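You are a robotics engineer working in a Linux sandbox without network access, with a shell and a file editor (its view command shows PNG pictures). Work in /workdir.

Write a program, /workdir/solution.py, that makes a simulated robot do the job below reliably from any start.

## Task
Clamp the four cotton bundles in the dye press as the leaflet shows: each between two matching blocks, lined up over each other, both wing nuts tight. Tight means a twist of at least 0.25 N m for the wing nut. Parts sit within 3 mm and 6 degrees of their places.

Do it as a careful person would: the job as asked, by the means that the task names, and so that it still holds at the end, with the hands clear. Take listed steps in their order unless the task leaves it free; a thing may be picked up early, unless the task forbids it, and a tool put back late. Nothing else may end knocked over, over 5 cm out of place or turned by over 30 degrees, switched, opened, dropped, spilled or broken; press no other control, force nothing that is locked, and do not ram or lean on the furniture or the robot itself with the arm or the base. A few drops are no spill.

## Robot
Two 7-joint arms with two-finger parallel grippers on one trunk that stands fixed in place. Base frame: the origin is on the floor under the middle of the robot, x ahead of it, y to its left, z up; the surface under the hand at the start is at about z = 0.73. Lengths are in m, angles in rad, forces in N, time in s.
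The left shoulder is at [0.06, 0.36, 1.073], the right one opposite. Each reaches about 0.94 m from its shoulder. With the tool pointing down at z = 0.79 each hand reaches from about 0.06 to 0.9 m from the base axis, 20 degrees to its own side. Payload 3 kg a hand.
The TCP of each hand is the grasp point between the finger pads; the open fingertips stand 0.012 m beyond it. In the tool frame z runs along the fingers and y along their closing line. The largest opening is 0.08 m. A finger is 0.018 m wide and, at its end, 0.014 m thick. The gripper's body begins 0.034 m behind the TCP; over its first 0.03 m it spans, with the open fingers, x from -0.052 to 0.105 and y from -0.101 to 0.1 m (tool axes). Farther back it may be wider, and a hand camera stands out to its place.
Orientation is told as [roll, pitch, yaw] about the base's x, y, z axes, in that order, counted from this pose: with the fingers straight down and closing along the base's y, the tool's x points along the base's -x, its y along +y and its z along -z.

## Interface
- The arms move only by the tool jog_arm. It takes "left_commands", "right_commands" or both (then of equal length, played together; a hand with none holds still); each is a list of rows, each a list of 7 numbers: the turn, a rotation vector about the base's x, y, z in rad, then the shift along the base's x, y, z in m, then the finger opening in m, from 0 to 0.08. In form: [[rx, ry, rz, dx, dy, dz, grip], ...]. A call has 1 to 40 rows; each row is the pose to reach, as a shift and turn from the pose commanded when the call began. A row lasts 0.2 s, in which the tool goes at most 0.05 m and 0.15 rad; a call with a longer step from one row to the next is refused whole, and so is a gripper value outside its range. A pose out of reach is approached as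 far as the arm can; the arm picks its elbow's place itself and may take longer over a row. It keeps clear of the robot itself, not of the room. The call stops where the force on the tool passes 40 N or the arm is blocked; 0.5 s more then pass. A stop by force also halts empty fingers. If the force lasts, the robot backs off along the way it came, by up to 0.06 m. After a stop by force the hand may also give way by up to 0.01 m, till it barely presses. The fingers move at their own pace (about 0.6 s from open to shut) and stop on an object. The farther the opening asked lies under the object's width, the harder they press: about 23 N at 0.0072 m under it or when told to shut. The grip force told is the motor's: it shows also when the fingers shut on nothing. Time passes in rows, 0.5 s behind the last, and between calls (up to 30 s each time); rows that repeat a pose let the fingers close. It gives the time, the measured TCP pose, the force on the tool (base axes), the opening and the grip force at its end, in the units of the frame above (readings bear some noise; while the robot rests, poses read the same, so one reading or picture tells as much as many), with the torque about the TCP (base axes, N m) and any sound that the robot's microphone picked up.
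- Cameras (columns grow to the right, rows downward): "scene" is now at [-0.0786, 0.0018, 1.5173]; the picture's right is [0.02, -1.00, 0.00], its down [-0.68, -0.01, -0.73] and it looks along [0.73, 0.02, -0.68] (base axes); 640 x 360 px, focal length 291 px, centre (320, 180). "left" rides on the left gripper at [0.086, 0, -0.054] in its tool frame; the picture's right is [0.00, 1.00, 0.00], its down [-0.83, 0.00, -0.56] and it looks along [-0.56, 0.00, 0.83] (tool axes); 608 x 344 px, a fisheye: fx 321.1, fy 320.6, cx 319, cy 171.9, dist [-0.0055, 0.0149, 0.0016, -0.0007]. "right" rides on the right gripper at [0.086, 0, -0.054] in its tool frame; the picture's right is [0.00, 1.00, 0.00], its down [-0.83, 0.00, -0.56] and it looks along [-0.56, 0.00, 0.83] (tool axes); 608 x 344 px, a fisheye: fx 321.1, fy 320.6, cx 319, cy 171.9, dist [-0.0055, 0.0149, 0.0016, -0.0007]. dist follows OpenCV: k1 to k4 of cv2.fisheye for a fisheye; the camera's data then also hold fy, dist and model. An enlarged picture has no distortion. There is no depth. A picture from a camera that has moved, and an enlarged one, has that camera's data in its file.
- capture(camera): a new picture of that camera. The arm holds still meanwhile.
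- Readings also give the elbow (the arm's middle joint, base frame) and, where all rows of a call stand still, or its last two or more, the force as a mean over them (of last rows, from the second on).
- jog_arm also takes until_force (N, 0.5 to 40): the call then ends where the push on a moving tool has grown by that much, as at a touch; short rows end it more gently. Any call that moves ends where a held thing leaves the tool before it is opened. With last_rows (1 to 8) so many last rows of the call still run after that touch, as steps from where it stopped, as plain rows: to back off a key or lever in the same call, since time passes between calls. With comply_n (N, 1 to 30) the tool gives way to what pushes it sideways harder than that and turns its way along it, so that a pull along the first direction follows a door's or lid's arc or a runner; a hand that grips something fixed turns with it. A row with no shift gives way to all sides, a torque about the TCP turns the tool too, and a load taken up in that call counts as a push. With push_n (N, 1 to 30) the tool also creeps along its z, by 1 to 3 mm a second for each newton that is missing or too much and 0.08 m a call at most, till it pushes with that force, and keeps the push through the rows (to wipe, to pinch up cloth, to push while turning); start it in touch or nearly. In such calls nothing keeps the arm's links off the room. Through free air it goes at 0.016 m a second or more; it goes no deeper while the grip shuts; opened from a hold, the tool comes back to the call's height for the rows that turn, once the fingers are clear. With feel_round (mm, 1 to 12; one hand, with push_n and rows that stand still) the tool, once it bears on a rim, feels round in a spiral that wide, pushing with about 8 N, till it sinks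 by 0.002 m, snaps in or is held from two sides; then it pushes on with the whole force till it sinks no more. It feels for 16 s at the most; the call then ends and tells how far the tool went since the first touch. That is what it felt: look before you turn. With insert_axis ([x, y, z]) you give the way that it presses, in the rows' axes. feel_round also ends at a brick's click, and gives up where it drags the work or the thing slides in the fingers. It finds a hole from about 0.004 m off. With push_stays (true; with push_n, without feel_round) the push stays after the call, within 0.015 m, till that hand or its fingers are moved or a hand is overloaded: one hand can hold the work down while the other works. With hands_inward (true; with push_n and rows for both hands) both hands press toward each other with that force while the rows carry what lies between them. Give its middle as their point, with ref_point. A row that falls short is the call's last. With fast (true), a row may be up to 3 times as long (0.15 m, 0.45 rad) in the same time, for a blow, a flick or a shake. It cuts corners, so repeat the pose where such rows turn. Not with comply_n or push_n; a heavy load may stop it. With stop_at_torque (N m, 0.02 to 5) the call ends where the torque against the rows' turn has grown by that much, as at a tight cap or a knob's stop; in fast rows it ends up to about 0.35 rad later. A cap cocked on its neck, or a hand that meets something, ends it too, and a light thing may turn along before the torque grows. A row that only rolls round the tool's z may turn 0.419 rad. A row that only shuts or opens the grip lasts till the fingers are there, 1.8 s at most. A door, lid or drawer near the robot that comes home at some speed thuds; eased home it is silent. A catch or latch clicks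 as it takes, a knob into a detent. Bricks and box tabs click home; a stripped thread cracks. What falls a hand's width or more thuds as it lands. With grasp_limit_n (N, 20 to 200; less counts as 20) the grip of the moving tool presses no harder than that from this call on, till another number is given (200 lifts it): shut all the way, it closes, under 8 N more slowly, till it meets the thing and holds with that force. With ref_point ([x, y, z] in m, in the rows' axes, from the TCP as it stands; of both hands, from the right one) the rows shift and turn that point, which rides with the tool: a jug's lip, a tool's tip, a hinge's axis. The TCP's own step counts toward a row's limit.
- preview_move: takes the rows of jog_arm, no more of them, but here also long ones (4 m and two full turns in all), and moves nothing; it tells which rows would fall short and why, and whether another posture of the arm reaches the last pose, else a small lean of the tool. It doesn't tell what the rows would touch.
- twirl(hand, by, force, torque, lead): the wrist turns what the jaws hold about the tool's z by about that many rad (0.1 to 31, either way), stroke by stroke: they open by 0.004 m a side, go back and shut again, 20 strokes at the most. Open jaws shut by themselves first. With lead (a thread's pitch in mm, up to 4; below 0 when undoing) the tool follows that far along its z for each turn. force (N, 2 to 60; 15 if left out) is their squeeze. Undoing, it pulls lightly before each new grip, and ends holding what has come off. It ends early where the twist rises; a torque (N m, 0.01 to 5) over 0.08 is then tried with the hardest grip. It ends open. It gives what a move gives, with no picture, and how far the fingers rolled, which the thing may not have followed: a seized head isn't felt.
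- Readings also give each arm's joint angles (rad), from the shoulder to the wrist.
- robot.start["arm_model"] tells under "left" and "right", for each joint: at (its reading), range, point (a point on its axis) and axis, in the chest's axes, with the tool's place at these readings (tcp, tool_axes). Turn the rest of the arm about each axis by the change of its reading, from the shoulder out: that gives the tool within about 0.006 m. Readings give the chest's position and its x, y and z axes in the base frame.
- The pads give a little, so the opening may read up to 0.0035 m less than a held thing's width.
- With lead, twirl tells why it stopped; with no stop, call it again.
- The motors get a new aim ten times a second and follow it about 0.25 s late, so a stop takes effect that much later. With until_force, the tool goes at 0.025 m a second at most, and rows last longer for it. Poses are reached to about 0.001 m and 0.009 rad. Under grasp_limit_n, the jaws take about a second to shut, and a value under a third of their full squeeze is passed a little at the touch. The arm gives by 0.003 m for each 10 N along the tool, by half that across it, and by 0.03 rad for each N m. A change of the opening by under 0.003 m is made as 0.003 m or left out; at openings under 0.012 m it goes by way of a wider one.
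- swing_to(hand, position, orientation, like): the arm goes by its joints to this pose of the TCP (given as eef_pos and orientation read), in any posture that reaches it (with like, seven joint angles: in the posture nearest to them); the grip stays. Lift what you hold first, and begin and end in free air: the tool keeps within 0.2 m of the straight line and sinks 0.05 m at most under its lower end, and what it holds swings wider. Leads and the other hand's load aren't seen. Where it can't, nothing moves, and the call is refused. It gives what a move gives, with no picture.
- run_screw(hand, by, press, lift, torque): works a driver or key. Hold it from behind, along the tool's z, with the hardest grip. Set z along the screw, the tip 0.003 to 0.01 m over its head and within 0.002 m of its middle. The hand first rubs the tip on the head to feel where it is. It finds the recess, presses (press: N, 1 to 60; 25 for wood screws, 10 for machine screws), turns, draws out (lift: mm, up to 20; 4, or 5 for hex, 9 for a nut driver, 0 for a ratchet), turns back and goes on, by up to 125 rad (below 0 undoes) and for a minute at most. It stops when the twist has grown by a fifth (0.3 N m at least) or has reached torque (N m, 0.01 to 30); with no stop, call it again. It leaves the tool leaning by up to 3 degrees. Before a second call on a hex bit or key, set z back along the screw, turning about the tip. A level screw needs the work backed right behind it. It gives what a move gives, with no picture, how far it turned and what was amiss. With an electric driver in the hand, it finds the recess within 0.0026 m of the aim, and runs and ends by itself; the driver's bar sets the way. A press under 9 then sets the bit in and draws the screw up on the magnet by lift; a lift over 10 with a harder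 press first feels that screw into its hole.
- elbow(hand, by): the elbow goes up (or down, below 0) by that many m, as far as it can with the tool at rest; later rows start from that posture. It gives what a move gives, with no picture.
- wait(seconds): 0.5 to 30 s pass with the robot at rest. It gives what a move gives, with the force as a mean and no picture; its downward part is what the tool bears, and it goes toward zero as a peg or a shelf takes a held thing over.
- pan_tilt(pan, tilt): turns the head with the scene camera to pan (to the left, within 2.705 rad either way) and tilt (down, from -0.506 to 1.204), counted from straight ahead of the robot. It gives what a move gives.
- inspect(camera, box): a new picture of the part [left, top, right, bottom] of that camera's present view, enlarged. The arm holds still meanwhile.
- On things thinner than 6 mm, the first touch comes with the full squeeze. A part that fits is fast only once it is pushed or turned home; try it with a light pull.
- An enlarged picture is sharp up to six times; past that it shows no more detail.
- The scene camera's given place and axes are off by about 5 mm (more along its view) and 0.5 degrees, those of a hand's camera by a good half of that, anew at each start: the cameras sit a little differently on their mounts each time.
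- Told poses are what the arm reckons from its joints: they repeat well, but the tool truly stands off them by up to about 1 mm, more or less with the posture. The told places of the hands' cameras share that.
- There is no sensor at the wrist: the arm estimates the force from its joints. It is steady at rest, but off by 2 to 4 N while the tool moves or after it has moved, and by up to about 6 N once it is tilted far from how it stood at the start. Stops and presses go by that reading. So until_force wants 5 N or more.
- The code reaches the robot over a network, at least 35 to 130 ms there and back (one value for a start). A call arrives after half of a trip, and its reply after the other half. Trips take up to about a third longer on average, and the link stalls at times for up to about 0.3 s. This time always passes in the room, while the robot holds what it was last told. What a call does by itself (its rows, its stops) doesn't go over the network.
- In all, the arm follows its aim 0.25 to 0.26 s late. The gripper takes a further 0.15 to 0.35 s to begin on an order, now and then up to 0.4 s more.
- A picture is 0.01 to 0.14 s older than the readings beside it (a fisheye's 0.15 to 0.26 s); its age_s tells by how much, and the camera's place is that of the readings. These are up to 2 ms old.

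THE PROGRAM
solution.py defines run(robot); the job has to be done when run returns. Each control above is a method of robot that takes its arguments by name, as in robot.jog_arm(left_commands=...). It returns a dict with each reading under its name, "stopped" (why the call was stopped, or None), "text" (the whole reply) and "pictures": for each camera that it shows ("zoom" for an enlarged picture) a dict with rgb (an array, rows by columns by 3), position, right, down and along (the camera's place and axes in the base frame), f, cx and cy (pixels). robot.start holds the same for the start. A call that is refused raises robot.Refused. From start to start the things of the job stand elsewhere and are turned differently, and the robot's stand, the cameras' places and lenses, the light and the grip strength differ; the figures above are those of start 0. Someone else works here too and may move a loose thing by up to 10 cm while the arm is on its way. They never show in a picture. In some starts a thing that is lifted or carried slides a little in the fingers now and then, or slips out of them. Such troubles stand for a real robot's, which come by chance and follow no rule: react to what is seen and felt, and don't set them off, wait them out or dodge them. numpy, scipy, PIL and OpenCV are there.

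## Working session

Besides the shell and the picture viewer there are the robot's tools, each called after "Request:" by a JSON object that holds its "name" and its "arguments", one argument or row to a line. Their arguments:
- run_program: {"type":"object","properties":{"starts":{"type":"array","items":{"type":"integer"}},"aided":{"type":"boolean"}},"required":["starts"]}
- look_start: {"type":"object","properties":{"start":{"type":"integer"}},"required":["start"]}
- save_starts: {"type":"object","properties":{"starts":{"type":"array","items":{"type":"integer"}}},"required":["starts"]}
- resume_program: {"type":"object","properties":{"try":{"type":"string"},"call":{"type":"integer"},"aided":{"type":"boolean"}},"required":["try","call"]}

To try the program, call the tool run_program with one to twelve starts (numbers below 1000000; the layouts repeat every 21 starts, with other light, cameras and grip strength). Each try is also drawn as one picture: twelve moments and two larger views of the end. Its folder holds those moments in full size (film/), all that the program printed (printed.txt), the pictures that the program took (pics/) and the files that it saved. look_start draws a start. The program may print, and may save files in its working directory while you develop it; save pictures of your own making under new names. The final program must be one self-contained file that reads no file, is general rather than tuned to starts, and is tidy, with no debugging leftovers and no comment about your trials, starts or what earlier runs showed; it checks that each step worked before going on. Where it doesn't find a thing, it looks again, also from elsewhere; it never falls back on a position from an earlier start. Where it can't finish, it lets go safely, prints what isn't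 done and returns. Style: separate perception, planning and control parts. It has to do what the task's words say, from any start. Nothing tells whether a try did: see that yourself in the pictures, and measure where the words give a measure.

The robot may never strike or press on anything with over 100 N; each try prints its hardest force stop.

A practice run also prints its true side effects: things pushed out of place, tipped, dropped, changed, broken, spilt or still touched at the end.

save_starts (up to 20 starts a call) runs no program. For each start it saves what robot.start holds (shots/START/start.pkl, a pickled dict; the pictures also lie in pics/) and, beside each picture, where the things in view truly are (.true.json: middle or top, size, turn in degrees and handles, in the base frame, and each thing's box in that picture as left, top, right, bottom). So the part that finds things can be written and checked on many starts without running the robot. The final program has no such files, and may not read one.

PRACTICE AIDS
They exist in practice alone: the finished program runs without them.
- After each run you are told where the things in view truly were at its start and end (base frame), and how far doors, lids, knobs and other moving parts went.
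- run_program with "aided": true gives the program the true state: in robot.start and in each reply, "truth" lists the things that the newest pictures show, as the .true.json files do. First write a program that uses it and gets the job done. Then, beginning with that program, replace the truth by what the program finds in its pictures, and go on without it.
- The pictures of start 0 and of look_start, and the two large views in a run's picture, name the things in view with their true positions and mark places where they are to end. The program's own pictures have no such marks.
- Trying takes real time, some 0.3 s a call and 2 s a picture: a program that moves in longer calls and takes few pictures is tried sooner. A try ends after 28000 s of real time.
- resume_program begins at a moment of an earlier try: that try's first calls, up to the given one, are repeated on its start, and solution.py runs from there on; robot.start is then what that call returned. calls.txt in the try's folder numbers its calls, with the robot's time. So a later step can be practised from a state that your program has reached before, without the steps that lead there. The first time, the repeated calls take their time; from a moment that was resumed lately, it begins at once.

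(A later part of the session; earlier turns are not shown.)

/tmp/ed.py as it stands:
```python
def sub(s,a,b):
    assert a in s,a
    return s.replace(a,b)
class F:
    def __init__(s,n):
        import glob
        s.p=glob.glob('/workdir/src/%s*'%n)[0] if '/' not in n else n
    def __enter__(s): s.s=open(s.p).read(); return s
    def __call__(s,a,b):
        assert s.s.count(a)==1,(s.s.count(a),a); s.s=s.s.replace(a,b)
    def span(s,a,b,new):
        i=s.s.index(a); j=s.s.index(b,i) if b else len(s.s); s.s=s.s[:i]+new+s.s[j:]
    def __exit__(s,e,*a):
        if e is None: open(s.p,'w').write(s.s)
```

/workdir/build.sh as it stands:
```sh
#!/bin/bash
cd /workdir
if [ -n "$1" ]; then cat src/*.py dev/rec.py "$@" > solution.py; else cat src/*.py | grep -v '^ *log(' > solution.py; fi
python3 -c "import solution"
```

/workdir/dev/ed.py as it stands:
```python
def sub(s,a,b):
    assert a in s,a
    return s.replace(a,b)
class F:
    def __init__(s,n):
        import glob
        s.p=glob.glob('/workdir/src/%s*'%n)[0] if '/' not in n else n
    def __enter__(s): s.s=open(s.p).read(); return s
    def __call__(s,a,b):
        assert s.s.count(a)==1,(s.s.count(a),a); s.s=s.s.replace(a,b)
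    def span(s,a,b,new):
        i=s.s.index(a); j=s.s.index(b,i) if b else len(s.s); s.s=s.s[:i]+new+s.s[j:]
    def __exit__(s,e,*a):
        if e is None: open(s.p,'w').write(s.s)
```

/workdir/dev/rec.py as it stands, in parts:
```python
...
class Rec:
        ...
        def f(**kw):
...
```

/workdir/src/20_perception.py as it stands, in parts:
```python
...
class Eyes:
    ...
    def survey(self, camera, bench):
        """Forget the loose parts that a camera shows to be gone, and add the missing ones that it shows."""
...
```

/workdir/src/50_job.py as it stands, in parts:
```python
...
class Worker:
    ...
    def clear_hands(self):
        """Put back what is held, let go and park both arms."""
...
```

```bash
        """Run both nuts down, then tighten them in turn till each is still tight after the other."""
        nuts = [step for step in STEPS if step.kind is NUT][::-1]
        for step in nuts:
            self.run_down(step)
        in_a_row = 0
        for step in nuts[::-1] * 10:
            in_a_row = in_a_row + 1 if self.twist_home(step) else 0
            if in_a_row == 4:
                return
        raise Trouble("the wing nuts don't get tight")


def work(fitter):
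    """Work through the leaflet; after a trouble, look again and go on. Gives whether the job is done."""
    setbacks, actions, mounts = Counter(), Counter(), Counter()
    is_sure = False
    while True:
        stage = len(fitter.bench.stack)
        actions[stage] += 1
        if setbacks[stage] > MOST_SETBACKS or actions[stage] > MOST_ACTIONS:
            return False
        try:
            if not is_sure:
                fitter.take_stock()
                is_sure = True
            log("STATE", fitter)
            if not fitter.bench.to_do:
                fitter.tighten()
                return True
            action = next_action(fitter.bench)
            log("ACTION", action)
            if action is None:
                raise Trouble(f"no way to get the {fitter.bench.to_do[0].kind.name} to its place")
            if isinstance(action, Walk):
                fitter.walk(action)
            elif isinstance(action, Drag):
                fitter.drag(action)
            elif action.step is None:
                fitter.relocate(action)
            else:
                fitter.mount(action, slack=0.0004 * mounts[action.step])
                mounts[action.step] += 1
        except Trouble as trouble:
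            print(f"Looking again: {trouble}")
            log("TROUBLE", trouble)
            setbacks[stage] += 1
            is_sure = False


def run(robot):
    fitter = Fitter(robot)
    try:
        is_done = work(fitter)
    finally:
        with suppress(Trouble):
            fitter.clear_hands()
    left = [step.kind.name for step in fitter.bench.to_do] + ["tightening the wing nuts"]
    print("Done: the bundles are clamped and both wing nuts are tight." if is_done else f"Not done: {', '.join(left)}.")
E
PYTHONPATH=dev python3 - <<'E'
from ed import F
with F('00') as f: f('from dataclasses','from contextlib import suppress\nfrom dataclasses')
with F('10') as f:
    f('''    @property
    def top(self):''','''    @property
    def bottom(self):
        return apply(self.pose, self.kind.shape.points)[:, 2].min()

    @property
    def top(self):''')
    f('''  # the tool's pose when it gripped the part
''','''  # the tool's pose when it gripped the part

    def tool_for(self, goal, height):
        """The tool pose that brings the part that high over the goal."""
        return raised(goal @ inv(self.pose), height)
''')
E
cat > dev/rec.py <<'E'


# ---- dev: recorder
import pickle, time, traceback, gzip
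FROM=None; STOP=lambda job:False; job=None
class Halt(BaseException): pass
class Rec:
    def __init__(s, robot):
        s.r=robot; s.start=robot.start; s.Refused=robot.Refused; s.n=0; s.f=open('rec.pkl','wb'); pickle.dump(dict(robot.start),s.f); s.truth=robot.start.get('truth')
    def __getattr__(s,name):
        def f(**kw):
            s.n+=1
            try: r=getattr(s.r,name)(**kw)
            except s.Refused as e:
                pickle.dump((name,kw,str(e)),s.f); raise
            o=dict(r)
            o['pictures']={c:{**p,'rgb':cv2.imencode('.png',p['rgb'],[cv2.IMWRITE_PNG_COMPRESSION,1])[1]} for c,p in r['pictures'].items()}
            pickle.dump((name,kw,o),s.f); s.f.flush()
            if r.get('truth'): s.truth=r['truth']
            x=[l for l in r.get('text','').split('\n') if 'sound' in l.lower() or 'heard' in l.lower()]
            if r.get('stopped') or x: log('stop',str(r.get('stopped'))[:160],*x)
            return r
        return f
def main(robot):
    global job
    job=restore(robot,FROM) if FROM else Fitter(robot)
    try: print('RESULT',work(job),len(job.bench.stack))
    except Halt: print('halted at',len(job.bench.stack))
    else: job.clear_hands()
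LOGF=None
def run(robot):
    global LOGF
    LOGF=open('log.txt','w')
    try: main(Rec(robot))
    except Exception: print(traceback.format_exc()[-900:]); raise SystemExit(1)
    finally: print('cpu %d'%time.process_time())
def _f(v):
    if isinstance(v,(float,np.floating)): return '%.1f'%(v*1000) if abs(v)<0.05 else '%.2f'%v
    if isinstance(v,np.ndarray): return '['+' '.join('%.1f'%x for x in v.ravel())+']'
    P=lambda T:'(%.3f %.3f %.3f y%d t%d)'%(*T[:3,3],np.degrees(yaw_of(T)),np.degrees(tilt_of(T)))
    if isinstance(v,Transfer): return f"{'MOUNT %d'%STEPS.index(v.step) if v.step else 'MOVE'} {v.part.kind.name} {v.take.hand} g{v.part.kind.grips.index(v.take.grip)} {P(v.take.pose)}->{P(v.put.pose)}"
    if isinstance(v,Drag): return f'DRAG {v.part.kind.name} {v.hand} {P(v.tool@DOWN)} {_f(v.way*1000)}'
    if isinstance(v,Walk): return f'WALK {P(v.goal)} '+' '.join('%d:%.3f,%.2f,%.3f'%(s.end,s.first_pull,s.yaw,s.last_pull) for s in v.strides)
    return str(v)[:200]
def log(*a):
    if a[0]=='STATE':
        save(a[1])
        if STOP(a[1]): raise Halt()
        return
    if len(a)==3 and isinstance(a[1],Fit):
        f,e=a[1],a[2]; a=(a[0],'%.2f/%d'%(f.support,f.shown),(f.pose-e)[:3,3]*1000,np.degrees(turn_of(f.pose@inv(e))))
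    print('%d'%(job.link.robot.n if job else 0),' '.join(_f(v) for v in a),file=LOGF,flush=True)
def dump_state(job):
    b=job.bench; P=lambda ps:[(p.kind.name,p.pose) for p in ps]
    return dict(mat=b.mat,press=b.press,stack=[STEPS.index(s) for s in b.stack],loose=P(b.loose),offs=job.link.offsets,corr=job.eyes.corrections,mounts=job.eyes.mounts,
        lenses={c:{**l,'rgb':np.zeros(l['rgb'].shape,np.uint8)} for c,l in job.eyes.lenses.items()},
        arms={h:(a.aim,a.opening) for h,a in job.arms.items()})
KINDS=BLOCKS+(BOARD,BAR,BUNDLE,WASHER,NUT)
def save(job):
    pickle.dump(dump_state(job),gzip.open('state_%d.pkl'%job.link.robot.n,'wb'))
def restore(robot,path):
    d=pickle.load(gzip.open(path,'rb')); K={k.name:k for k in KINDS}; P=lambda ps:[Part(K[n],T) for n,T in ps]
    robot.start=dict(robot.start); robot.start['pictures']=d['lenses']
    job=Fitter(robot); job.bench=Bench(d['mat'],d['press'],[STEPS[i] for i in d['stack']],P(d['loose']))
    job.eyes.corrections,job.eyes.mounts,job.link.offsets=d['corr'],d['mounts'],d['offs']; job.eyes.are_calibrated=True
    for h,(aim,op) in d['arms'].items():
        a=job.arms[h]; a.aim,a.opening=aim,op
        if norm((a.aim-a.tool)[:3,3])>0.0015: a.aim=a.tool
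    return job
E
cat > dev/t_full.py <<'E'
MOST_SETBACKS=2
E
./build.sh dev/t_full.py && python3 -m pyflakes solution.py 2>/dev/null; wc -l solution.py; df -h /workdir | tail -1; du -sh runs
```

```text
2284 solution.py
/dev/vda        252G  2.2G   79G   3% /
834M	runs
```

```bash
cd /workdir && PYTHONPATH=dev python3 - <<'E'
from ed import F
with F('20') as f:
    f('''        views = []
''','''        views, wanted = [], bench.missing
''')
    f('if kind in bench.missing]','if kind in wanted & bench.missing]')
with F('50') as f:
    f('''        bench = self.bench
        self.clear_hands()
        self.eyes.survey("scene", bench)
''','''        bench, had_press = self.bench, self.bench.press is not None
        self.clear_hands()
        self.eyes.survey("scene", bench)
''')
    f('''            if not bench.missing:
''','''            if not (bench.missing if had_press else bench.press is None):
''')
    f('if bench.missing and bench.press is not None and turn','if bench.missing and had_press and turn')
E
./build.sh dev/t_full.py
```

```text
(no output)
```

Request:
{"name": "run_program", "arguments": {
  "starts": [0,2,5,8]
}}

```text
start 0: the program ran to its end; ended at 1242 s after 779 calls; force stops 0; side effects: none; picture: runs/031_start0/film.png
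truly, at the start (base frame, m): press base middle [0.794, 0.054, 0.817], turned 177.0 degrees; middle board middle [0.841, 0.314, 0.745], turned -91.0 degrees; clamp bar middle [0.829, -0.286, 0.746], turned -91.0 degrees; triangle block middle [0.654, 0.267, 0.746], turned -91.0 degrees; triangle block middle [0.742, 0.185, 0.746], turned -121.0 degrees; cotton bundle middle [0.635, -0.222, 0.748], turned -97.0 degrees; hexagon block middle [0.744, 0.421, 0.746], turned -66.0 degrees; hexagon block middle [0.652, 0.345, 0.746], turned -96.0 degrees; cotton bundle middle [0.633, -0.321, 0.748], turned -93.0 degrees; round block middle [0.74, 0.265, 0.746], turned -41.0 degrees; round block middle [0.649, 0.189, 0.746], turned -71.0 degrees; cotton bundle middle [0.73, -0.223, 0.748], turned -89.0 degrees; square block middle [0.654, 0.423, 0.746], turned -16.0 degrees; square block middle [0.742, 0.343, 0.746], turned -46.0 degrees; cotton bundle middle [0.728, -0.323, 0.748], turned -85.0 degrees; thick washer middle [0.702, -0.024, 0.743], turned 9.0 degrees
truly, at the end (base frame, m): press base middle [0.728, -0.018, 0.817], turned -87.0 degrees; middle board middle [0.728, -0.018, 0.813], turned -87.0 degrees; clamp bar middle [0.728, -0.019, 0.869], turned -88.0 degrees; triangle block middle [0.73, 0.024, 0.767], turned -87.0 degrees; triangle block middle [0.725, 0.027, 0.8], turned 33.0 degrees; cotton bundle middle [0.73, -0.058, 0.784], turned -87.0 degrees; hexagon block middle [0.731, -0.059, 0.8], turned -87.0 degrees; hexagon block middle [0.73, -0.059, 0.767], turned -87.0 degrees; cotton bundle middle [0.729, -0.059, 0.838], turned -87.0 degrees; round block middle [0.725, 0.024, 0.855], turned -38.0 degrees; round block middle [0.726, 0.024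, 0.822], turned -68.0 degrees; cotton bundle middle [0.727, 0.023, 0.784], turned -87.0 degrees; square block middle [0.73, -0.06, 0.855], turned 3.0 degrees; square block middle [0.73, -0.059, 0.822], turned -87.0 degrees; cotton bundle middle [0.726, 0.023, 0.838], turned -87.0 degrees; thick washer middle [0.723, 0.09, 0.879], turned 11.0 degrees
RESULT True 18
cpu 64

start 2: the program ran to its end; ended at 630 s after 395 calls; force stops 0; side effects: none; picture: runs/031_start2/film.png
truly, at the start (base frame, m): press base middle [0.864, 0.025, 0.817], turned -90.0 degrees; middle board middle [0.923, 0.325, 0.745], turned -90.0 degrees; clamp bar middle [0.924, -0.275, 0.746], turned -90.0 degrees; triangle block middle [0.737, 0.273, 0.746], turned -90.0 degrees; triangle block middle [0.827, 0.194, 0.746], turned -120.0 degrees; cotton bundle middle [0.729, -0.216, 0.748], turned -96.0 degrees; hexagon block middle [0.823, 0.43, 0.746], turned -65.0 degrees; hexagon block middle [0.733, 0.351, 0.746], turned -95.0 degrees; cotton bundle middle [0.73, -0.316, 0.748], turned -92.0 degrees; round block middle [0.823, 0.274, 0.746], turned -40.0 degrees; round block middle [0.733, 0.195, 0.746], turned -70.0 degrees; cotton bundle middle [0.824, -0.215, 0.748], turned -88.0 degrees; square block middle [0.733, 0.429, 0.746], turned -15.0 degrees; square block middle [0.823, 0.352, 0.746], turned -45.0 degrees; cotton bundle middle [0.825, -0.315, 0.748], turned -84.0 degrees; thick washer middle [0.677, 0.165, 0.743], turned 100.0 degrees
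truly, at the end (base frame, m): press base middle [0.717, -0.032, 0.817], turned -93.0 degrees; middle board middle [0.901, 0.324, 0.745], turned -91.0 degrees; clamp bar middle [0.924, -0.275, 0.746], turned -90.0 degrees; triangle block middle [0.722, 0.009, 0.767], turned -92.0 degrees; triangle block middle [0.722, 0.009, 0.8], turned -92.0 degrees; cotton bundle middle [0.717, 0.01, 0.784], turned -93.0 degrees; hexagon block middle [0.715, -0.074, 0.8], turned -93.0 degrees; hexagon block middle [0.715, -0.074, 0.767], turned -93.0 degrees; cotton bundle middle [0.715, -0.073, 0.784], turned -93.0 degrees; round block middle [0.73, 0.271, 0.746], turned -40.0 degrees; round block middle [0.733, 0.195, 0.746], turned -70.0 degrees; cotton bundle middle [0.824, -0.215, 0.748], turned -88.0 degrees; square block middle [0.733, 0.429, 0.746], turned -15.0 degrees; square block middle [0.728, 0.346, 0.746], turned -60.0 degrees; cotton bundle middle [0.825, -0.315, 0.748], turned -84.0 degrees; thick washer middle [0.677, 0.165, 0.743], turned 100.0 degrees
Looking again: the wing nut isn't where it was expected
Looking again: the middle board isn't where it was expected
Looking again: the middle board isn't where it was expected
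Looking again: the middle board isn't where it was expected
RESULT False 6
cpu 55

start 5: the program crashed; ended at 797 s after 556 calls; force stops 0; side effects: none; picture: runs/031_start5/film.png
truly, at the start (base frame, m): press base middle [0.673, -0.042, 0.817], turned -90.0 degrees; middle board middle [0.732, 0.258, 0.745], turned -90.0 degrees; clamp bar middle [0.734, -0.342, 0.746], turned -90.0 degrees; triangle block middle [0.546, 0.207, 0.746], turned -90.0 degrees; triangle block middle [0.636, 0.127, 0.746], turned -120.0 degrees; cotton bundle middle [0.539, -0.282, 0.748], turned -96.0 degrees; hexagon block middle [0.632, 0.363, 0.746], turned -65.0 degrees; hexagon block middle [0.542, 0.285, 0.746], turned -95.0 degrees; cotton bundle middle [0.539, -0.382, 0.748], turned -92.0 degrees; round block middle [0.632, 0.207, 0.746], turned -40.0 degrees; round block middle [0.542, 0.129, 0.746], turned -70.0 degrees; cotton bundle middle [0.634, -0.282, 0.748], turned -88.0 degrees; square block middle [0.542, 0.363, 0.746], turned -15.0 degrees; square block middle [0.632, 0.285, 0.746], turned -45.0 degrees; cotton bundle middle [0.634, -0.382, 0.748], turned -84.0 degrees; thick washer middle [0.534, -0.031, 0.743], turned 19.0 degrees
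truly, at the end (base frame, m): press base middle [0.672, -0.042, 0.817], turned -90.0 degrees; middle board middle [0.673, -0.043, 0.813], turned -90.0 degrees; clamp bar middle [0.673, -0.042, 0.869], turned -90.0 degrees; triangle block middle [0.677, 0.0, 0.767], turned -90.0 degrees; triangle block middle [0.672, 0.004, 0.8], turned 30.0 degrees; cotton bundle middle [0.673, -0.083, 0.784], turned -90.0 degrees; hexagon block middle [0.672, -0.083, 0.8], turned -90.0 degrees; hexagon block middle [0.672, -0.083, 0.767], turned -90.0 degrees; cotton bundle middle [0.672, -0.083, 0.838], turned -90.0 degrees; round block middle [0.673, -0.001, 0.855], turned -40.0 degrees; round block middle [0.673, 0.0, 0.822], turned -70.0 degrees; cotton bundle middle [0.673, -0.001, 0.784], turned -90.0 degrees; square block middle [0.672, -0.084, 0.822], turned 0.0 degrees; square block middle [0.672, -0.083, 0.854], turned -90.0 degrees; cotton bundle middle [0.673, -0.002, 0.838], turned -90.0 degrees; thick washer middle [0.673, 0.066, 0.88], turned 19.0 degrees
Looking again: the arm fell short of its aim
Looking again: the arm fell short of its aim
Looking again: the arm fell short of its aim
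RESULT False 18
Traceback (most recent call last):
  File "solution.py", line 2248, in run
    try: main(Rec(robot))
         ~~~~^^^^^^^^^^^^
  File "solution.py", line 2243, in main
    else: job.clear_hands()
          ~~~~~~~~~~~~~~~^^
  File "solution.py", line 1875, in clear_hands
    arm.park()
    ~~~~~~~~^^
  File "solution.py", line 1783, in park
    self.move(at_height(self.aim, max(self.aim[2, 3], OVER_RODS)), goal)
    ~~~~~~~~~^^^^^^^^^^^^^^^^^^^^^^^^^^^^^^^^^^^^^^^^^^^^^^^^^^^^^^^^^^^
  File "solution.py", line 1777, in move
    raise Trouble(stopped)
<run_path>.Trouble: the arm fell short of its aim

cpu 25

start 8: the program ran to its end; ended at 711 s after 487 calls; force stops 0; side effects: none; picture: runs/031_start8/film.png
truly, at the start (base frame, m): press base middle [0.717, -0.037, 0.817], turned -89.0 degrees; middle board middle [0.774, 0.264, 0.745], turned -89.0 degrees; clamp bar middle [0.78, -0.336, 0.746], turned -89.0 degrees; triangle block middle [0.588, 0.211, 0.746], turned -89.0 degrees; triangle block middle [0.679, 0.132, 0.746], turned -119.0 degrees; cotton bundle middle [0.585, -0.278, 0.748], turned -95.0 degrees; hexagon block middle [0.673, 0.368, 0.746], turned -64.0 degrees; hexagon block middle [0.584, 0.289, 0.746], turned -94.0 degrees; cotton bundle middle [0.586, -0.378, 0.748], turned -91.0 degrees; round block middle [0.675, 0.212, 0.746], turned -39.0 degrees; round block middle [0.585, 0.133, 0.746], turned -69.0 degrees; cotton bundle middle [0.68, -0.277, 0.748], turned -87.0 degrees; square block middle [0.583, 0.367, 0.746], turned -14.0 degrees; square block middle [0.674, 0.29, 0.746], turned -44.0 degrees; cotton bundle middle [0.681, -0.377, 0.748], turned -83.0 degrees; thick washer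 middle [0.538, -0.18, 0.743], turned -136.0 degrees
truly, at the end (base frame, m): press base middle [0.717, -0.037, 0.817], turned -89.0 degrees; middle board middle [0.718, -0.036, 0.813], turned -89.0 degrees; clamp bar middle [0.718, -0.036, 0.868], turned -89.0 degrees; triangle block middle [0.721, 0.005, 0.767], turned -88.0 degrees; triangle block middle [0.715, 0.01, 0.8], turned 30.0 degrees; cotton bundle middle [0.718, -0.078, 0.784], turned -89.0 degrees; hexagon block middle [0.718, -0.078, 0.8], turned -89.0 degrees; hexagon block middle [0.718, -0.078, 0.767], turned -89.0 degrees; cotton bundle middle [0.718, -0.079, 0.838], turned -89.0 degrees; round block middle [0.717, 0.006, 0.854], turned -39.0 degrees; round block middle [0.718, 0.006, 0.822], turned -69.0 degrees; cotton bundle middle [0.717, 0.004, 0.784], turned -89.0 degrees; square block middle [0.719, -0.078, 0.822], turned 1.0 degrees; square block middle [0.717, -0.078, 0.854], turned -89.0 degrees; cotton bundle middle [0.717, 0.004, 0.838], turned -89.0 degrees; thick washer middle [0.718, -0.144, 0.879], turned -139.0 degrees
Looking again: stopped in row 4 (right hand): the held thing left the tool; the commanded pose is now the measured one
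Looking again: no way to get the wing nut to its place
Looking again: no way to get the wing nut to its place
Looking again: no way to get the wing nut to its place
RESULT False 17
cpu 26
```

View /workdir/runs/031_start0/film.png

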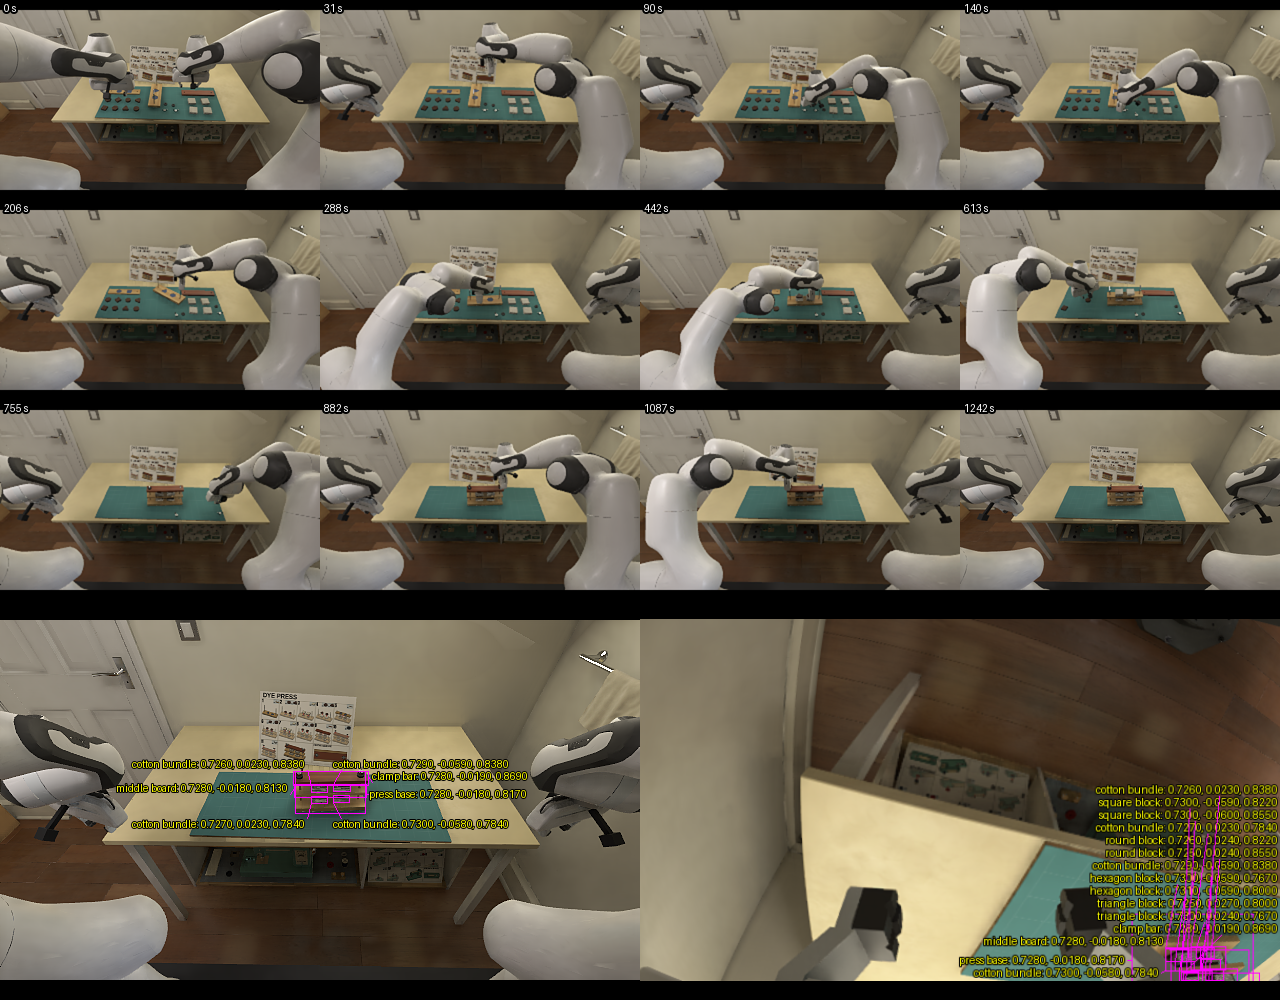

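```bash
cd /workdir; cp -r src /tmp/src_031; grep -v ' scene ' runs/031_start0/log.txt | head -75 | cut -c1-150
```

```text
27 calibration [96.8 97.7 94.6 99.0 96.4 95.7 96.8 96.8]
36 ACTION MOVE washer right g0 (0.702 -0.024 0.739 y59 t0)->(0.646 -0.156 0.739 y59 t0)
39 seen 0.99/88 [0.5 0.5 0.0] [0.0 -0.0 0.0]
42 width -0.9
44 seen 1.00/62 [0.2 -0.2 0.0] [0.0 -0.0 0.0]
44 seen 1.00/62 [-0.3 -0.5 0.4] [-0.1 0.2 0.0]
48 held 0.94/62 [0.0 0.1 -0.0] [0.1 0.1 0.0]
54 seen 1.00/88 [0.3 -0.6 -0.0] [-0.0 0.0 0.0]
54 ACTION MOVE washer right g0 (0.690 -0.082 0.739 y29 t0)->(0.682 -0.399 0.739 y29 t0)
57 seen 1.00/88 [0.3 0.5 0.0] [0.0 -0.0 0.0]
60 width -0.9
62 seen 0.98/62 [0.2 -0.4 0.0] [0.0 -0.0 0.0]
62 seen 1.00/62 [-0.3 -0.2 0.2] [-0.0 0.1 0.0]
66 held 1.00/62 [-0.0 -0.0 -0.0] [0.0 0.1 -0.0]
72 seen 1.00/88 [0.3 0.2 0.0] [0.0 -0.0 0.0]
72 ACTION MOVE wing nut right g0 (0.632 -0.097 0.739 y89 t0)->(0.592 -0.098 0.739 y29 t0)
75 seen 0.94/155 [0.5 0.4 0.0] [0.0 0.0 -0.3]
78 width -1.8
80 seen 0.96/114 [-0.3 0.7 0.0] [-0.0 -0.0 -0.0]
80 seen 1.00/113 [-0.3 -0.9 0.6] [-0.3 -0.5 -0.4]
84 held 0.93/114 [-0.1 0.0 0.0] [0.4 -0.1 0.2]
90 seen 0.92/155 [0.2 0.1 0.0] [-0.0 0.0 0.6]
90 ACTION MOVE wing nut right g0 (0.634 -0.017 0.739 y89 t0)->(0.611 -0.404 0.739 y90 t0)
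93 seen 0.95/155 [0.7 0.6 0.0] [-0.0 0.0 -0.2]
96 width -1.8
98 seen 0.96/121 [0.4 0.5 0.0] [0.0 0.0 -0.1]
98 seen 0.93/119 [-0.4 -1.0 0.7] [-0.2 -0.2 -0.3]
102 held 1.00/121 [-0.1 -0.1 0.1] [-0.0 0.2 0.2]
108 seen 0.92/155 [0.5 0.1 0.0] [0.0 0.0 0.2]
108 ACTION MOVE washer right g0 (0.647 -0.157 0.739 y44 t0)->(0.606 -0.147 0.739 y45 t0)
111 seen 0.99/88 [-0.1 0.2 0.0] [0.0 -0.0 -0.0]
114 width -1.2
116 seen 1.00/62 [0.4 0.1 0.0] [0.0 -0.0 -0.0]
116 seen 1.00/62 [-0.4 -0.4 0.4] [-0.1 0.2 0.0]
120 held 1.00/62 [0.1 0.1 -0.1] [0.1 -0.1 -0.0]
126 seen 0.99/88 [0.2 0.3 -0.0] [-0.0 0.0 0.0]
126 ACTION WALK (0.720 -0.015 0.739 y-90 t0) 1:0.030,3.98,0.000 -1:0.000,-1.57,0.000
129 width -0.4
130 lifted [0.8 0.4 -11.1] [0.3 -0.5 -4.2]
131 swung [-0.6 -0.9 -9.1] [0.5 0.2 0.4]
137 whole press 0.98/538 [-4.0 -2.1 -0.0] [-0.0 0.0 2.9]
138 press 0.99/538 [0.0 -0.1 -0.2] [-0.0 0.0 -0.0]
144 width -0.7
145 lifted [-3.0 -4.3 -11.9] [-0.2 -0.1 -4.5]
146 swung [1.3 1.0 -6.5] [0.6 1.4 0.6]
152 whole press 0.97/535 [7.7 4.4 0.2] [0.0 0.0 2.9]
153 press 0.98/535 [-0.0 -0.1 -0.1] [-0.0 0.0 0.0]
156 ACTION MOUNT 0 triangle block left g3 (0.649 0.267 0.739 y-90 t0)->(0.727 0.025 0.760 y-87 t0)
159 seen 1.00/83 [0.0 -0.3 0.0] [0.0 -0.0 -0.5]
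162 width -0.6
164 seen 0.98/58 [0.1 0.6 -0.0] [-0.0 -0.0 0.2]
164 seen 0.98/59 [0.1 0.5 -0.4] [0.5 -0.5 -0.4]
168 held 0.97/59 [0.0 -0.1 0.1] [-0.3 0.1 -0.1]
168 press 1.00/203 [0.1 -0.1 0.3] [-0.0 0.0 0.0]
171 held 0.98/59 [0.0 -0.3 0.3] [-0.4 0.2 0.1]
171 press 1.00/69 [-0.2 0.4 0.0] [0.0 0.0 -0.0]
173 lowered False 0.2 [-2.0 -1.1 3.8]
177 top 1.00/54 [0.2 -0.2 0.1] [0.3 -0.3 0.0]
177 ACTION MOUNT 1 hexagon block left g1 (0.651 0.345 0.739 y-96 t0)->(0.731 -0.059 0.760 y-87 t0)
181 seen 1.00/86 [0.2 -0.3 0.0] [-0.0 0.0 0.6]
184 width -0.7
186 seen 1.00/64 [0.1 -0.5 0.0] [-0.0 0.0 -0.1]
186 seen 1.00/64 [0.1 1.4 1.1] [1.6 0.0 -0.2]
190 held 0.92/64 [0.1 -0.2 -0.0] [0.2 -0.1 0.1]
190 press 0.99/151 [-0.4 0.1 -0.1] [-0.0 0.0 0.0]
193 held 1.00/64 [0.0 0.0 0.0] [0.1 -0.0 0.2]
193 press 1.00/70 [0.1 0.1 0.2] [-0.0 0.0 0.0]
195 lowered False -0.2 [-0.2 -0.7 2.6]
199 top 0.98/56 [-0.0 0.7 0.1] [-0.2 0.1 0.4]
199 ACTION MOUNT 2 cotton bundle right g0 (0.731 -0.224 0.739 y90 t0)->(0.726 0.025 0.774 y92 t0)
204 seen 1.00/130 [-1.0 0.9 -0.0] [-0.0 0.0 0.3]
207 width -0.6
209 seen 1.00/106 [0.6 0.6 0.0] [-0.0 0.0 -0.2]
209 seen 1.00/106 [-0.0 -0.4 0.4] [-0.4 0.1 0.1]
213 held 1.00/106 [-0.1 -0.3 -0.0] [0.5 0.1 0.4]
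```

```bash
cd /workdir && sed -n '/MOUNT 16/,$p' runs/031_start0/log.txt | grep -v -e ' seen ' -e ' held ' | awk '{ if ($2=="twist") printf "%s:%s ", $3,$4; else if ($2=="width") printf "|w%s ", $3; else print "\n"$0 }' | grep -v '^$' | cut -c1-220; echo; grep -h -e lowered -e SLID -e ' top ' runs/031_start0/log.txt | awk '{printf "%s; ", $0}' | cut -c1-2500
```

```text
494 ACTION MOUNT 16 wing nut left g0 (0.592 -0.098 0.739 y30 t0)->(0.723 0.091 0.883 y32 t0)
|w-1.8 
509 press 0.99/222 [0.0 -0.2 0.2] [0.0 0.0 -0.0]
512 press 1.00/51 [0.1 -0.1 -0.0] [0.0 0.0 0.0]
515 stop stopped in row 10 (left hand): the force on the tool changed by as much as was asked; the commanded pose now lies on the row's line, as far along as the tool go
515 nut set -4.6 [0.1 0.1 0.7]
519 nut turned -5.6 [-0.4 -1.3 -1.4] -10.0
523 nut 0.97/155 [0.2 0.0 8.0] [-0.0 -0.4 73.5]
523 ACTION MOUNT 17 wing nut right g0 (0.611 -0.404 0.739 y90 t0)->(0.734 -0.125 0.883 y92 t0)
|w-1.8 
538 press 1.00/185 [0.0 0.1 -0.0] [0.0 0.0 0.1]
541 press 1.00/53 [0.2 -0.3 -0.1] [0.0 0.0 0.0]
544 stop stopped in row 13 (right hand): the force on the tool changed by as much as was asked; the commanded pose now lies on the row's line, as far along as the tool g
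544 nut set -6.6 [0.3 1.7 0.6]
548 nut turned -7.8 [1.5 0.8 -0.1] 0.05
552 nut 0.99/156 [0.0 0.1 6.1] [-0.4 -0.0 24.9]
555 press 0.93/235 [-0.2 -0.2 0.1] [0.0 -0.0 0.0]
556 nut 0.97/158 [-0.0 -0.2 6.0] [-0.3 -0.2 25.2]
|w-1.8 3.14:0.10 |w-1.8 3.14:0.00 |w-1.8 3.14:-0.03 |w-1.8 3.14:-0.07 
578 nut 0.95/146 [-0.6 0.1 3.3] [-0.1 0.7 25.6]
|w-1.8 3.14:0.06 |w-1.8 3.14:-0.05 |w-1.8 3.14:0.06 
595 nut 0.98/146 [-0.4 0.1 1.5] [-0.1 0.5 25.7]
601 press 0.82/280 [-0.3 -0.4 -0.1] [0.0 -0.0 -0.1]
602 nut 0.97/159 [0.1 0.3 8.2] [0.4 -0.3 73.8]
|w-1.8 3.14:-0.02 |w-1.8 3.14:0.06 |w-1.8 3.14:-0.03 |w-1.8 3.14:-0.07 
624 nut 0.99/147 [0.3 0.2 5.6] [0.7 0.3 74.5]
|w-1.8 3.14:-0.08 |w-1.8 3.14:-0.14 |w-1.8 3.14:0.02 |w-1.8 3.14:-0.02 
646 nut 0.99/147 [0.3 0.2 3.3] [0.7 0.1 74.6]
|w-1.8 3.14:-0.07 |w-1.8 3.14:-0.11 |w-1.8 3.14:-0.07 
663 nut 0.97/147 [0.3 0.3 1.2] [0.5 -0.1 75.5]
670 press 0.87/280 [-0.1 0.3 -0.2] [-0.0 0.0 -0.0]
671 nut 0.89/160 [0.0 0.0 1.1] [-0.0 0.0 74.7]
|w-1.8 0.12:0.07 0.30:-0.02 0.30:-0.10 0.30:-0.19 0.30:0.02 0.30:-0.18 0.30:-0.01 0.30:-0.06 0.30:-0.09 0.30:-0.04 0.30:-0.07 
693 press 0.96/234 [0.0 -0.1 0.2] [0.0 -0.0 0.0]
694 nut 0.97/158 [-0.1 -0.0 1.7] [-0.0 -0.4 25.1]
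|w-1.8 0.12:-0.07 0.30:-0.07 0.30:-0.06 0.30:0.00 0.30:-0.08 0.30:-0.05 0.30:-0.04 0.30:-0.11 0.30:0.12 0.30:0.09 0.30:0.03 
715 press 0.83/281 [-0.3 0.1 0.0] [-0.0 0.0 -0.0]
716 nut 0.89/160 [-0.0 0.0 0.6] [-0.0 0.1 75.7]
|w-1.8 0.12:-0.12 0.30:0.20 0.12:0.30 0.12:0.45 
730 press 0.95/235 [-0.1 0.2 0.1] [0.0 -0.0 -0.0]
731 nut 0.99/160 [-0.1 -0.1 1.1] [0.0 -0.4 27.8]
|w-1.8 0.12:0.19 0.30:0.05 0.30:0.23 0.12:0.15 0.30:0.21 0.12:0.11 0.30:0.20 0.12:0.22 0.12:0.13 0.30:0.40 0.12:0.34 0.12:0.39 0.12:0.32 0.12:0.44 
755 press 0.82/281 [-0.0 -0.4 0.1] [0.0 0.0 -0.1]
756 nut 0.97/160 [0.0 0.0 0.8] [-0.3 -0.9 50.8]
|w-1.8 0.12:0.06 0.30:0.88 
768 press 0.97/234 [0.2 0.2 -0.0] [0.0 -0.0 -0.0]
769 nut 0.97/169 [-0.0 -0.1 0.6] [0.1 -0.3 72.8]
|w-1.8 0.12:0.20 0.12:0.45 

173 lowered False 0.2 [-2.0 -1.1 3.8]; 177 top 1.00/54 [0.2 -0.2 0.1] [0.3 -0.3 0.0]; 195 lowered False -0.2 [-0.2 -0.7 2.6]; 199 top 0.98/56 [-0.0 0.7 0.1] [-0.2 0.1 0.4]; 215 lowered False -0.4 [-1.6 0.2 0.8]; 219 top 1.00/130 [0.6 -0.9 -0.0] [-0.0 -0.0 0.0]; 234 lowered False -0.7 [-1.4 1.0 1.6]; 238 top 1.00/130 [0.3 0.5 0.0] [0.3 -0.2 0.2]; 254 lowered False 0.2 [-1.3 -1.4 3.3]; 258 top 1.00/83 [0.4 -0.4 0.1] [0.1 -0.2 -0.1]; 272 lowered False 0.2 [-0.3 -1.4 2.5]; 276 top 1.00/86 [0.4 0.6 0.1] [0.3 0.2 0.1]; 297 lowered False 0.1 [-0.1 -1.6 0.1]; 301 top 0.99/242 [1.0 -0.3 -0.1] [-0.1 -0.0 0.0]; 318 lowered False 0.6 [-0.7 -1.3 4.1]; 322 top 0.99/166 [0.9 -0.1 -0.0] [-0.1 0.6 0.2]; 339 lowered False 0.4 [-0.3 -1.8 2.5]; 343 top 0.97/65 [0.3 -0.4 -0.1] [-0.1 -0.1 -0.1]; 359 lowered False 0.2 [0.3 -1.8 0.9]; 363 top 1.00/130 [0.5 -0.2 0.1] [0.0 0.1 -0.2]; 378 lowered False -0.3 [-1.3 -1.5 2.4]; 382 top 1.00/130 [-0.4 0.2 0.1] [0.3 -0.1 0.0]; 398 lowered False 0.3 [-1.1 -0.2 2.1]; 402 top 0.97/244 [0.9 -0.7 -0.0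] [0.1 0.4 0.0]; 402 top 0.98/130 [0.5 0.5 0.0] [0.1 -0.0 -0.2]; 416 lowered False 0.4 [0.1 -1.6 2.5]; 420 top 1.00/90 [-0.2 -0.2 0.2] [-0.1 0.1 0.2]; 443 lowered False -0.1 [1.3 0.6 -1.9]; 447 top 0.99/150 [0.3 -0.6 -0.1] [-0.0 0.1 -0.2]; 466 lowered False -0.3 [0.9 -1.9 1.8]; 470 top 0.99/234 [1.0 -0.8 -0.1] [-0.2 0.7 -0.3]; 490 lowered False -0.4 [1.1 -1.8 1.4]; 494 top 0.95/237 [-0.1 -0.8 -0.1] [0.0 -0.2 -0.3]; 
```

```bash
cd /workdir && for s in 2 5 8; do echo == $s; grep -B7 -A2 TROUBLE runs/031_start$s/log.txt | cut -c1-150 | head -42; done
```

```text
== 2
55 seen 0.99/123 [0.2 -0.2 0.0] [1.1 0.8 0.3]
58 width -2.6
60 seen 0.97/64 [1.9 -0.2 0.0] [0.1 -0.6 1.7]
60 seen 1.00/65 [-0.6 -1.4 1.5] [-0.8 1.2 -0.7]
64 held 1.00/71 [0.2 0.1 -0.2] [-0.1 -1.5 -0.5]
70 seen 0.53/120 [2.1 1.3 0.0] [-8.6 8.4 -1.5]
70 seen 0.57/120 [2.4 1.9 -0.7] [-8.7 8.3 -1.9]
70 TROUBLE the wing nut isn't where it was expected
75 whole press 0.98/533 [-0.1 0.1 0.0] [0.0 0.0 0.0]
76 press 0.97/534 [-0.1 -0.2 -0.2] [0.0 0.0 0.0]
--
325 seen 1.00/62 [0.7 -0.0 -0.0] [-0.0 0.0 0.0]
325 ACTION DRAG middle board left (0.909 0.326 0.766 y-179 t22) [-95.0 -0.1 0.0]
329 seen 0.85/423 [-0.8 -0.9 0.0] [0.0 0.0 0.0]
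331 pressing [-1.8 -0.6 5.8] [0.9 0.2 3.7]
332 dragged [1.0 1.5 -0.8] [-0.1 0.6 -0.4]
335 seen 0.16/328 [21.1 10.9 -0.0] [-0.0 -0.0 -0.6]
335 seen 0.28/423 [21.3 9.7 -2.5] [2.1 -2.8 -2.3]
335 TROUBLE the middle board isn't where it was expected
340 whole press 0.87/828 [-1.0 0.7 -1.0] [-0.0 0.0 -0.0]
341 press 0.94/393 [-0.1 -0.3 -0.2] [0.0 0.0 -0.0]
--
363 top 0.99/83 [-0.1 -0.1 0.1] [0.2 -0.3 0.6]
363 ACTION DRAG middle board left (0.901 0.324 0.766 y177 t22) [-95.0 -0.1 0.0]
368 seen 0.81/423 [-1.0 -0.6 0.0] [-0.0 0.0 0.0]
370 pressing [-0.7 0.2 6.4] [0.9 0.4 3.8]
371 dragged [0.2 -1.5 -0.3] [0.1 -0.5 0.3]
374 seen 0.22/328 [23.0 12.2 -0.0] [-0.0 -0.0 0.1]
374 seen 0.34/423 [23.5 10.3 -2.4] [2.2 -2.8 0.1]
374 TROUBLE the middle board isn't where it was expected
379 whole press 0.91/828 [-0.8 0.2 -0.1] [0.0 0.0 0.0]
380 press 0.94/393 [-0.2 -0.2 -0.2] [0.0 0.0 -0.0]
--
384 scene middle board 1.00/446 [910.5 324.0 739.0] [-0.0 0.0 -92.8]
384 ACTION DRAG middle board left (0.896 0.324 0.766 y177 t22) [-85.0 -0.1 0.0]
387 seen 0.83/423 [-0.9 -0.7 0.0] [-0.0 0.0 0.0]
389 pressing [-0.9 -0.4 6.9] [0.6 -0.2 4.0]
390 dragged [1.5 1.4 0.0] [-0.5 -0.3 0.2]
393 seen 0.33/328 [19.6 12.7 -0.0] [-0.0 -0.0 1.2]
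393 seen 0.52/423 [20.0 14.7 -1.5] [-0.8 -1.5 1.2]
393 TROUBLE the middle board isn't where it was expected
== 5
532 nut 0.97/145 [-1.0 0.0 1.6] [-0.2 0.0 27.0]
538 press 0.79/281 [-0.1 0.1 -0.0] [-0.0 -0.0 -0.1]
539 nut 0.99/168 [-0.0 0.0 8.5] [0.3 0.3 28.1]
542 width -2.0
543 twist 3.14 0.10 [-0.1 -0.4 0.0]
547 width -1.9
548 twist 3.14 0.25 [0.1 -0.0 0.1]
550 TROUBLE the arm fell short of its aim
552 TROUBLE the arm fell short of its aim
554 TROUBLE the arm fell short of its aim
== 8
328 ACTION MOUNT 13 clamp bar right g1 (0.780 -0.336 0.739 y-89 t0)->(0.718 -0.037 0.861 y-89 t0)
333 press 0.96/168 [-0.5 -0.1 0.2] [0.0 0.0 -0.0]
336 seen 1.00/163 [0.1 -0.2 -0.0] [-0.0 0.0 -0.0]
339 width -0.2
341 seen 0.97/94 [0.1 1.5 -0.0] [0.0 0.0 -0.0]
341 seen 1.00/94 [-0.0 -0.3 -0.4] [-0.0 0.0 -0.0]
342 stop stopped in row 4 (right hand): the held thing left the tool; the commanded pose is now the measured one
342 TROUBLE stopped in row 4 (right hand): the held thing left the tool; the commanded pose is now the measured one
348 whole press 0.84/1040 [1.1 0.9 -0.1] [0.0 0.0 -0.0]
349 press 0.94/286 [-0.9 -0.3 0.0] [0.0 -0.0 -0.0]
--
459 held 0.96/99 [-0.3 0.1 0.1] [-0.2 0.7 -0.5]
459 press 1.00/56 [-0.4 0.3 -0.2] [-0.0 -0.0 -0.0]
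462 stop stopped in row 11 (left hand): the force on the tool changed by as much as was asked; the commanded pose now lies on the row's line, as far a
462 nut set -4.5 [1.4 2.0 -1.0]
466 nut turned -6.0 [-0.1 1.6 -0.7] 10.0
470 nut 0.99/154 [-0.4 -0.7 7.5] [-0.2 0.4 29.6]
470 ACTION None
470 TROUBLE no way to get the wing nut to its place
476 whole press 0.81/1259 [0.8 0.4 -0.4] [0.0 -0.0 0.1]
477 press 0.97/238 [-0.6 -0.3 -0.1] [0.0 -0.0 0.0]
477 top 0.96/302 [0.5 0.8 -0.0] [0.1 0.0 0.1]
480 ACTION None
480 TROUBLE no way to get the wing nut to its place
483 whole press 0.80/1259 [0.1 0.5 0.1] [0.0 -0.0 0.0]
484 press 0.97/238 [-0.4 -0.4 -0.2] [-0.0 -0.0 0.0]
484 top 0.95/303 [0.5 0.8 -0.0] [0.1 0.1 0.0]
487 ACTION None
487 TROUBLE no way to get the wing nut to its place
```

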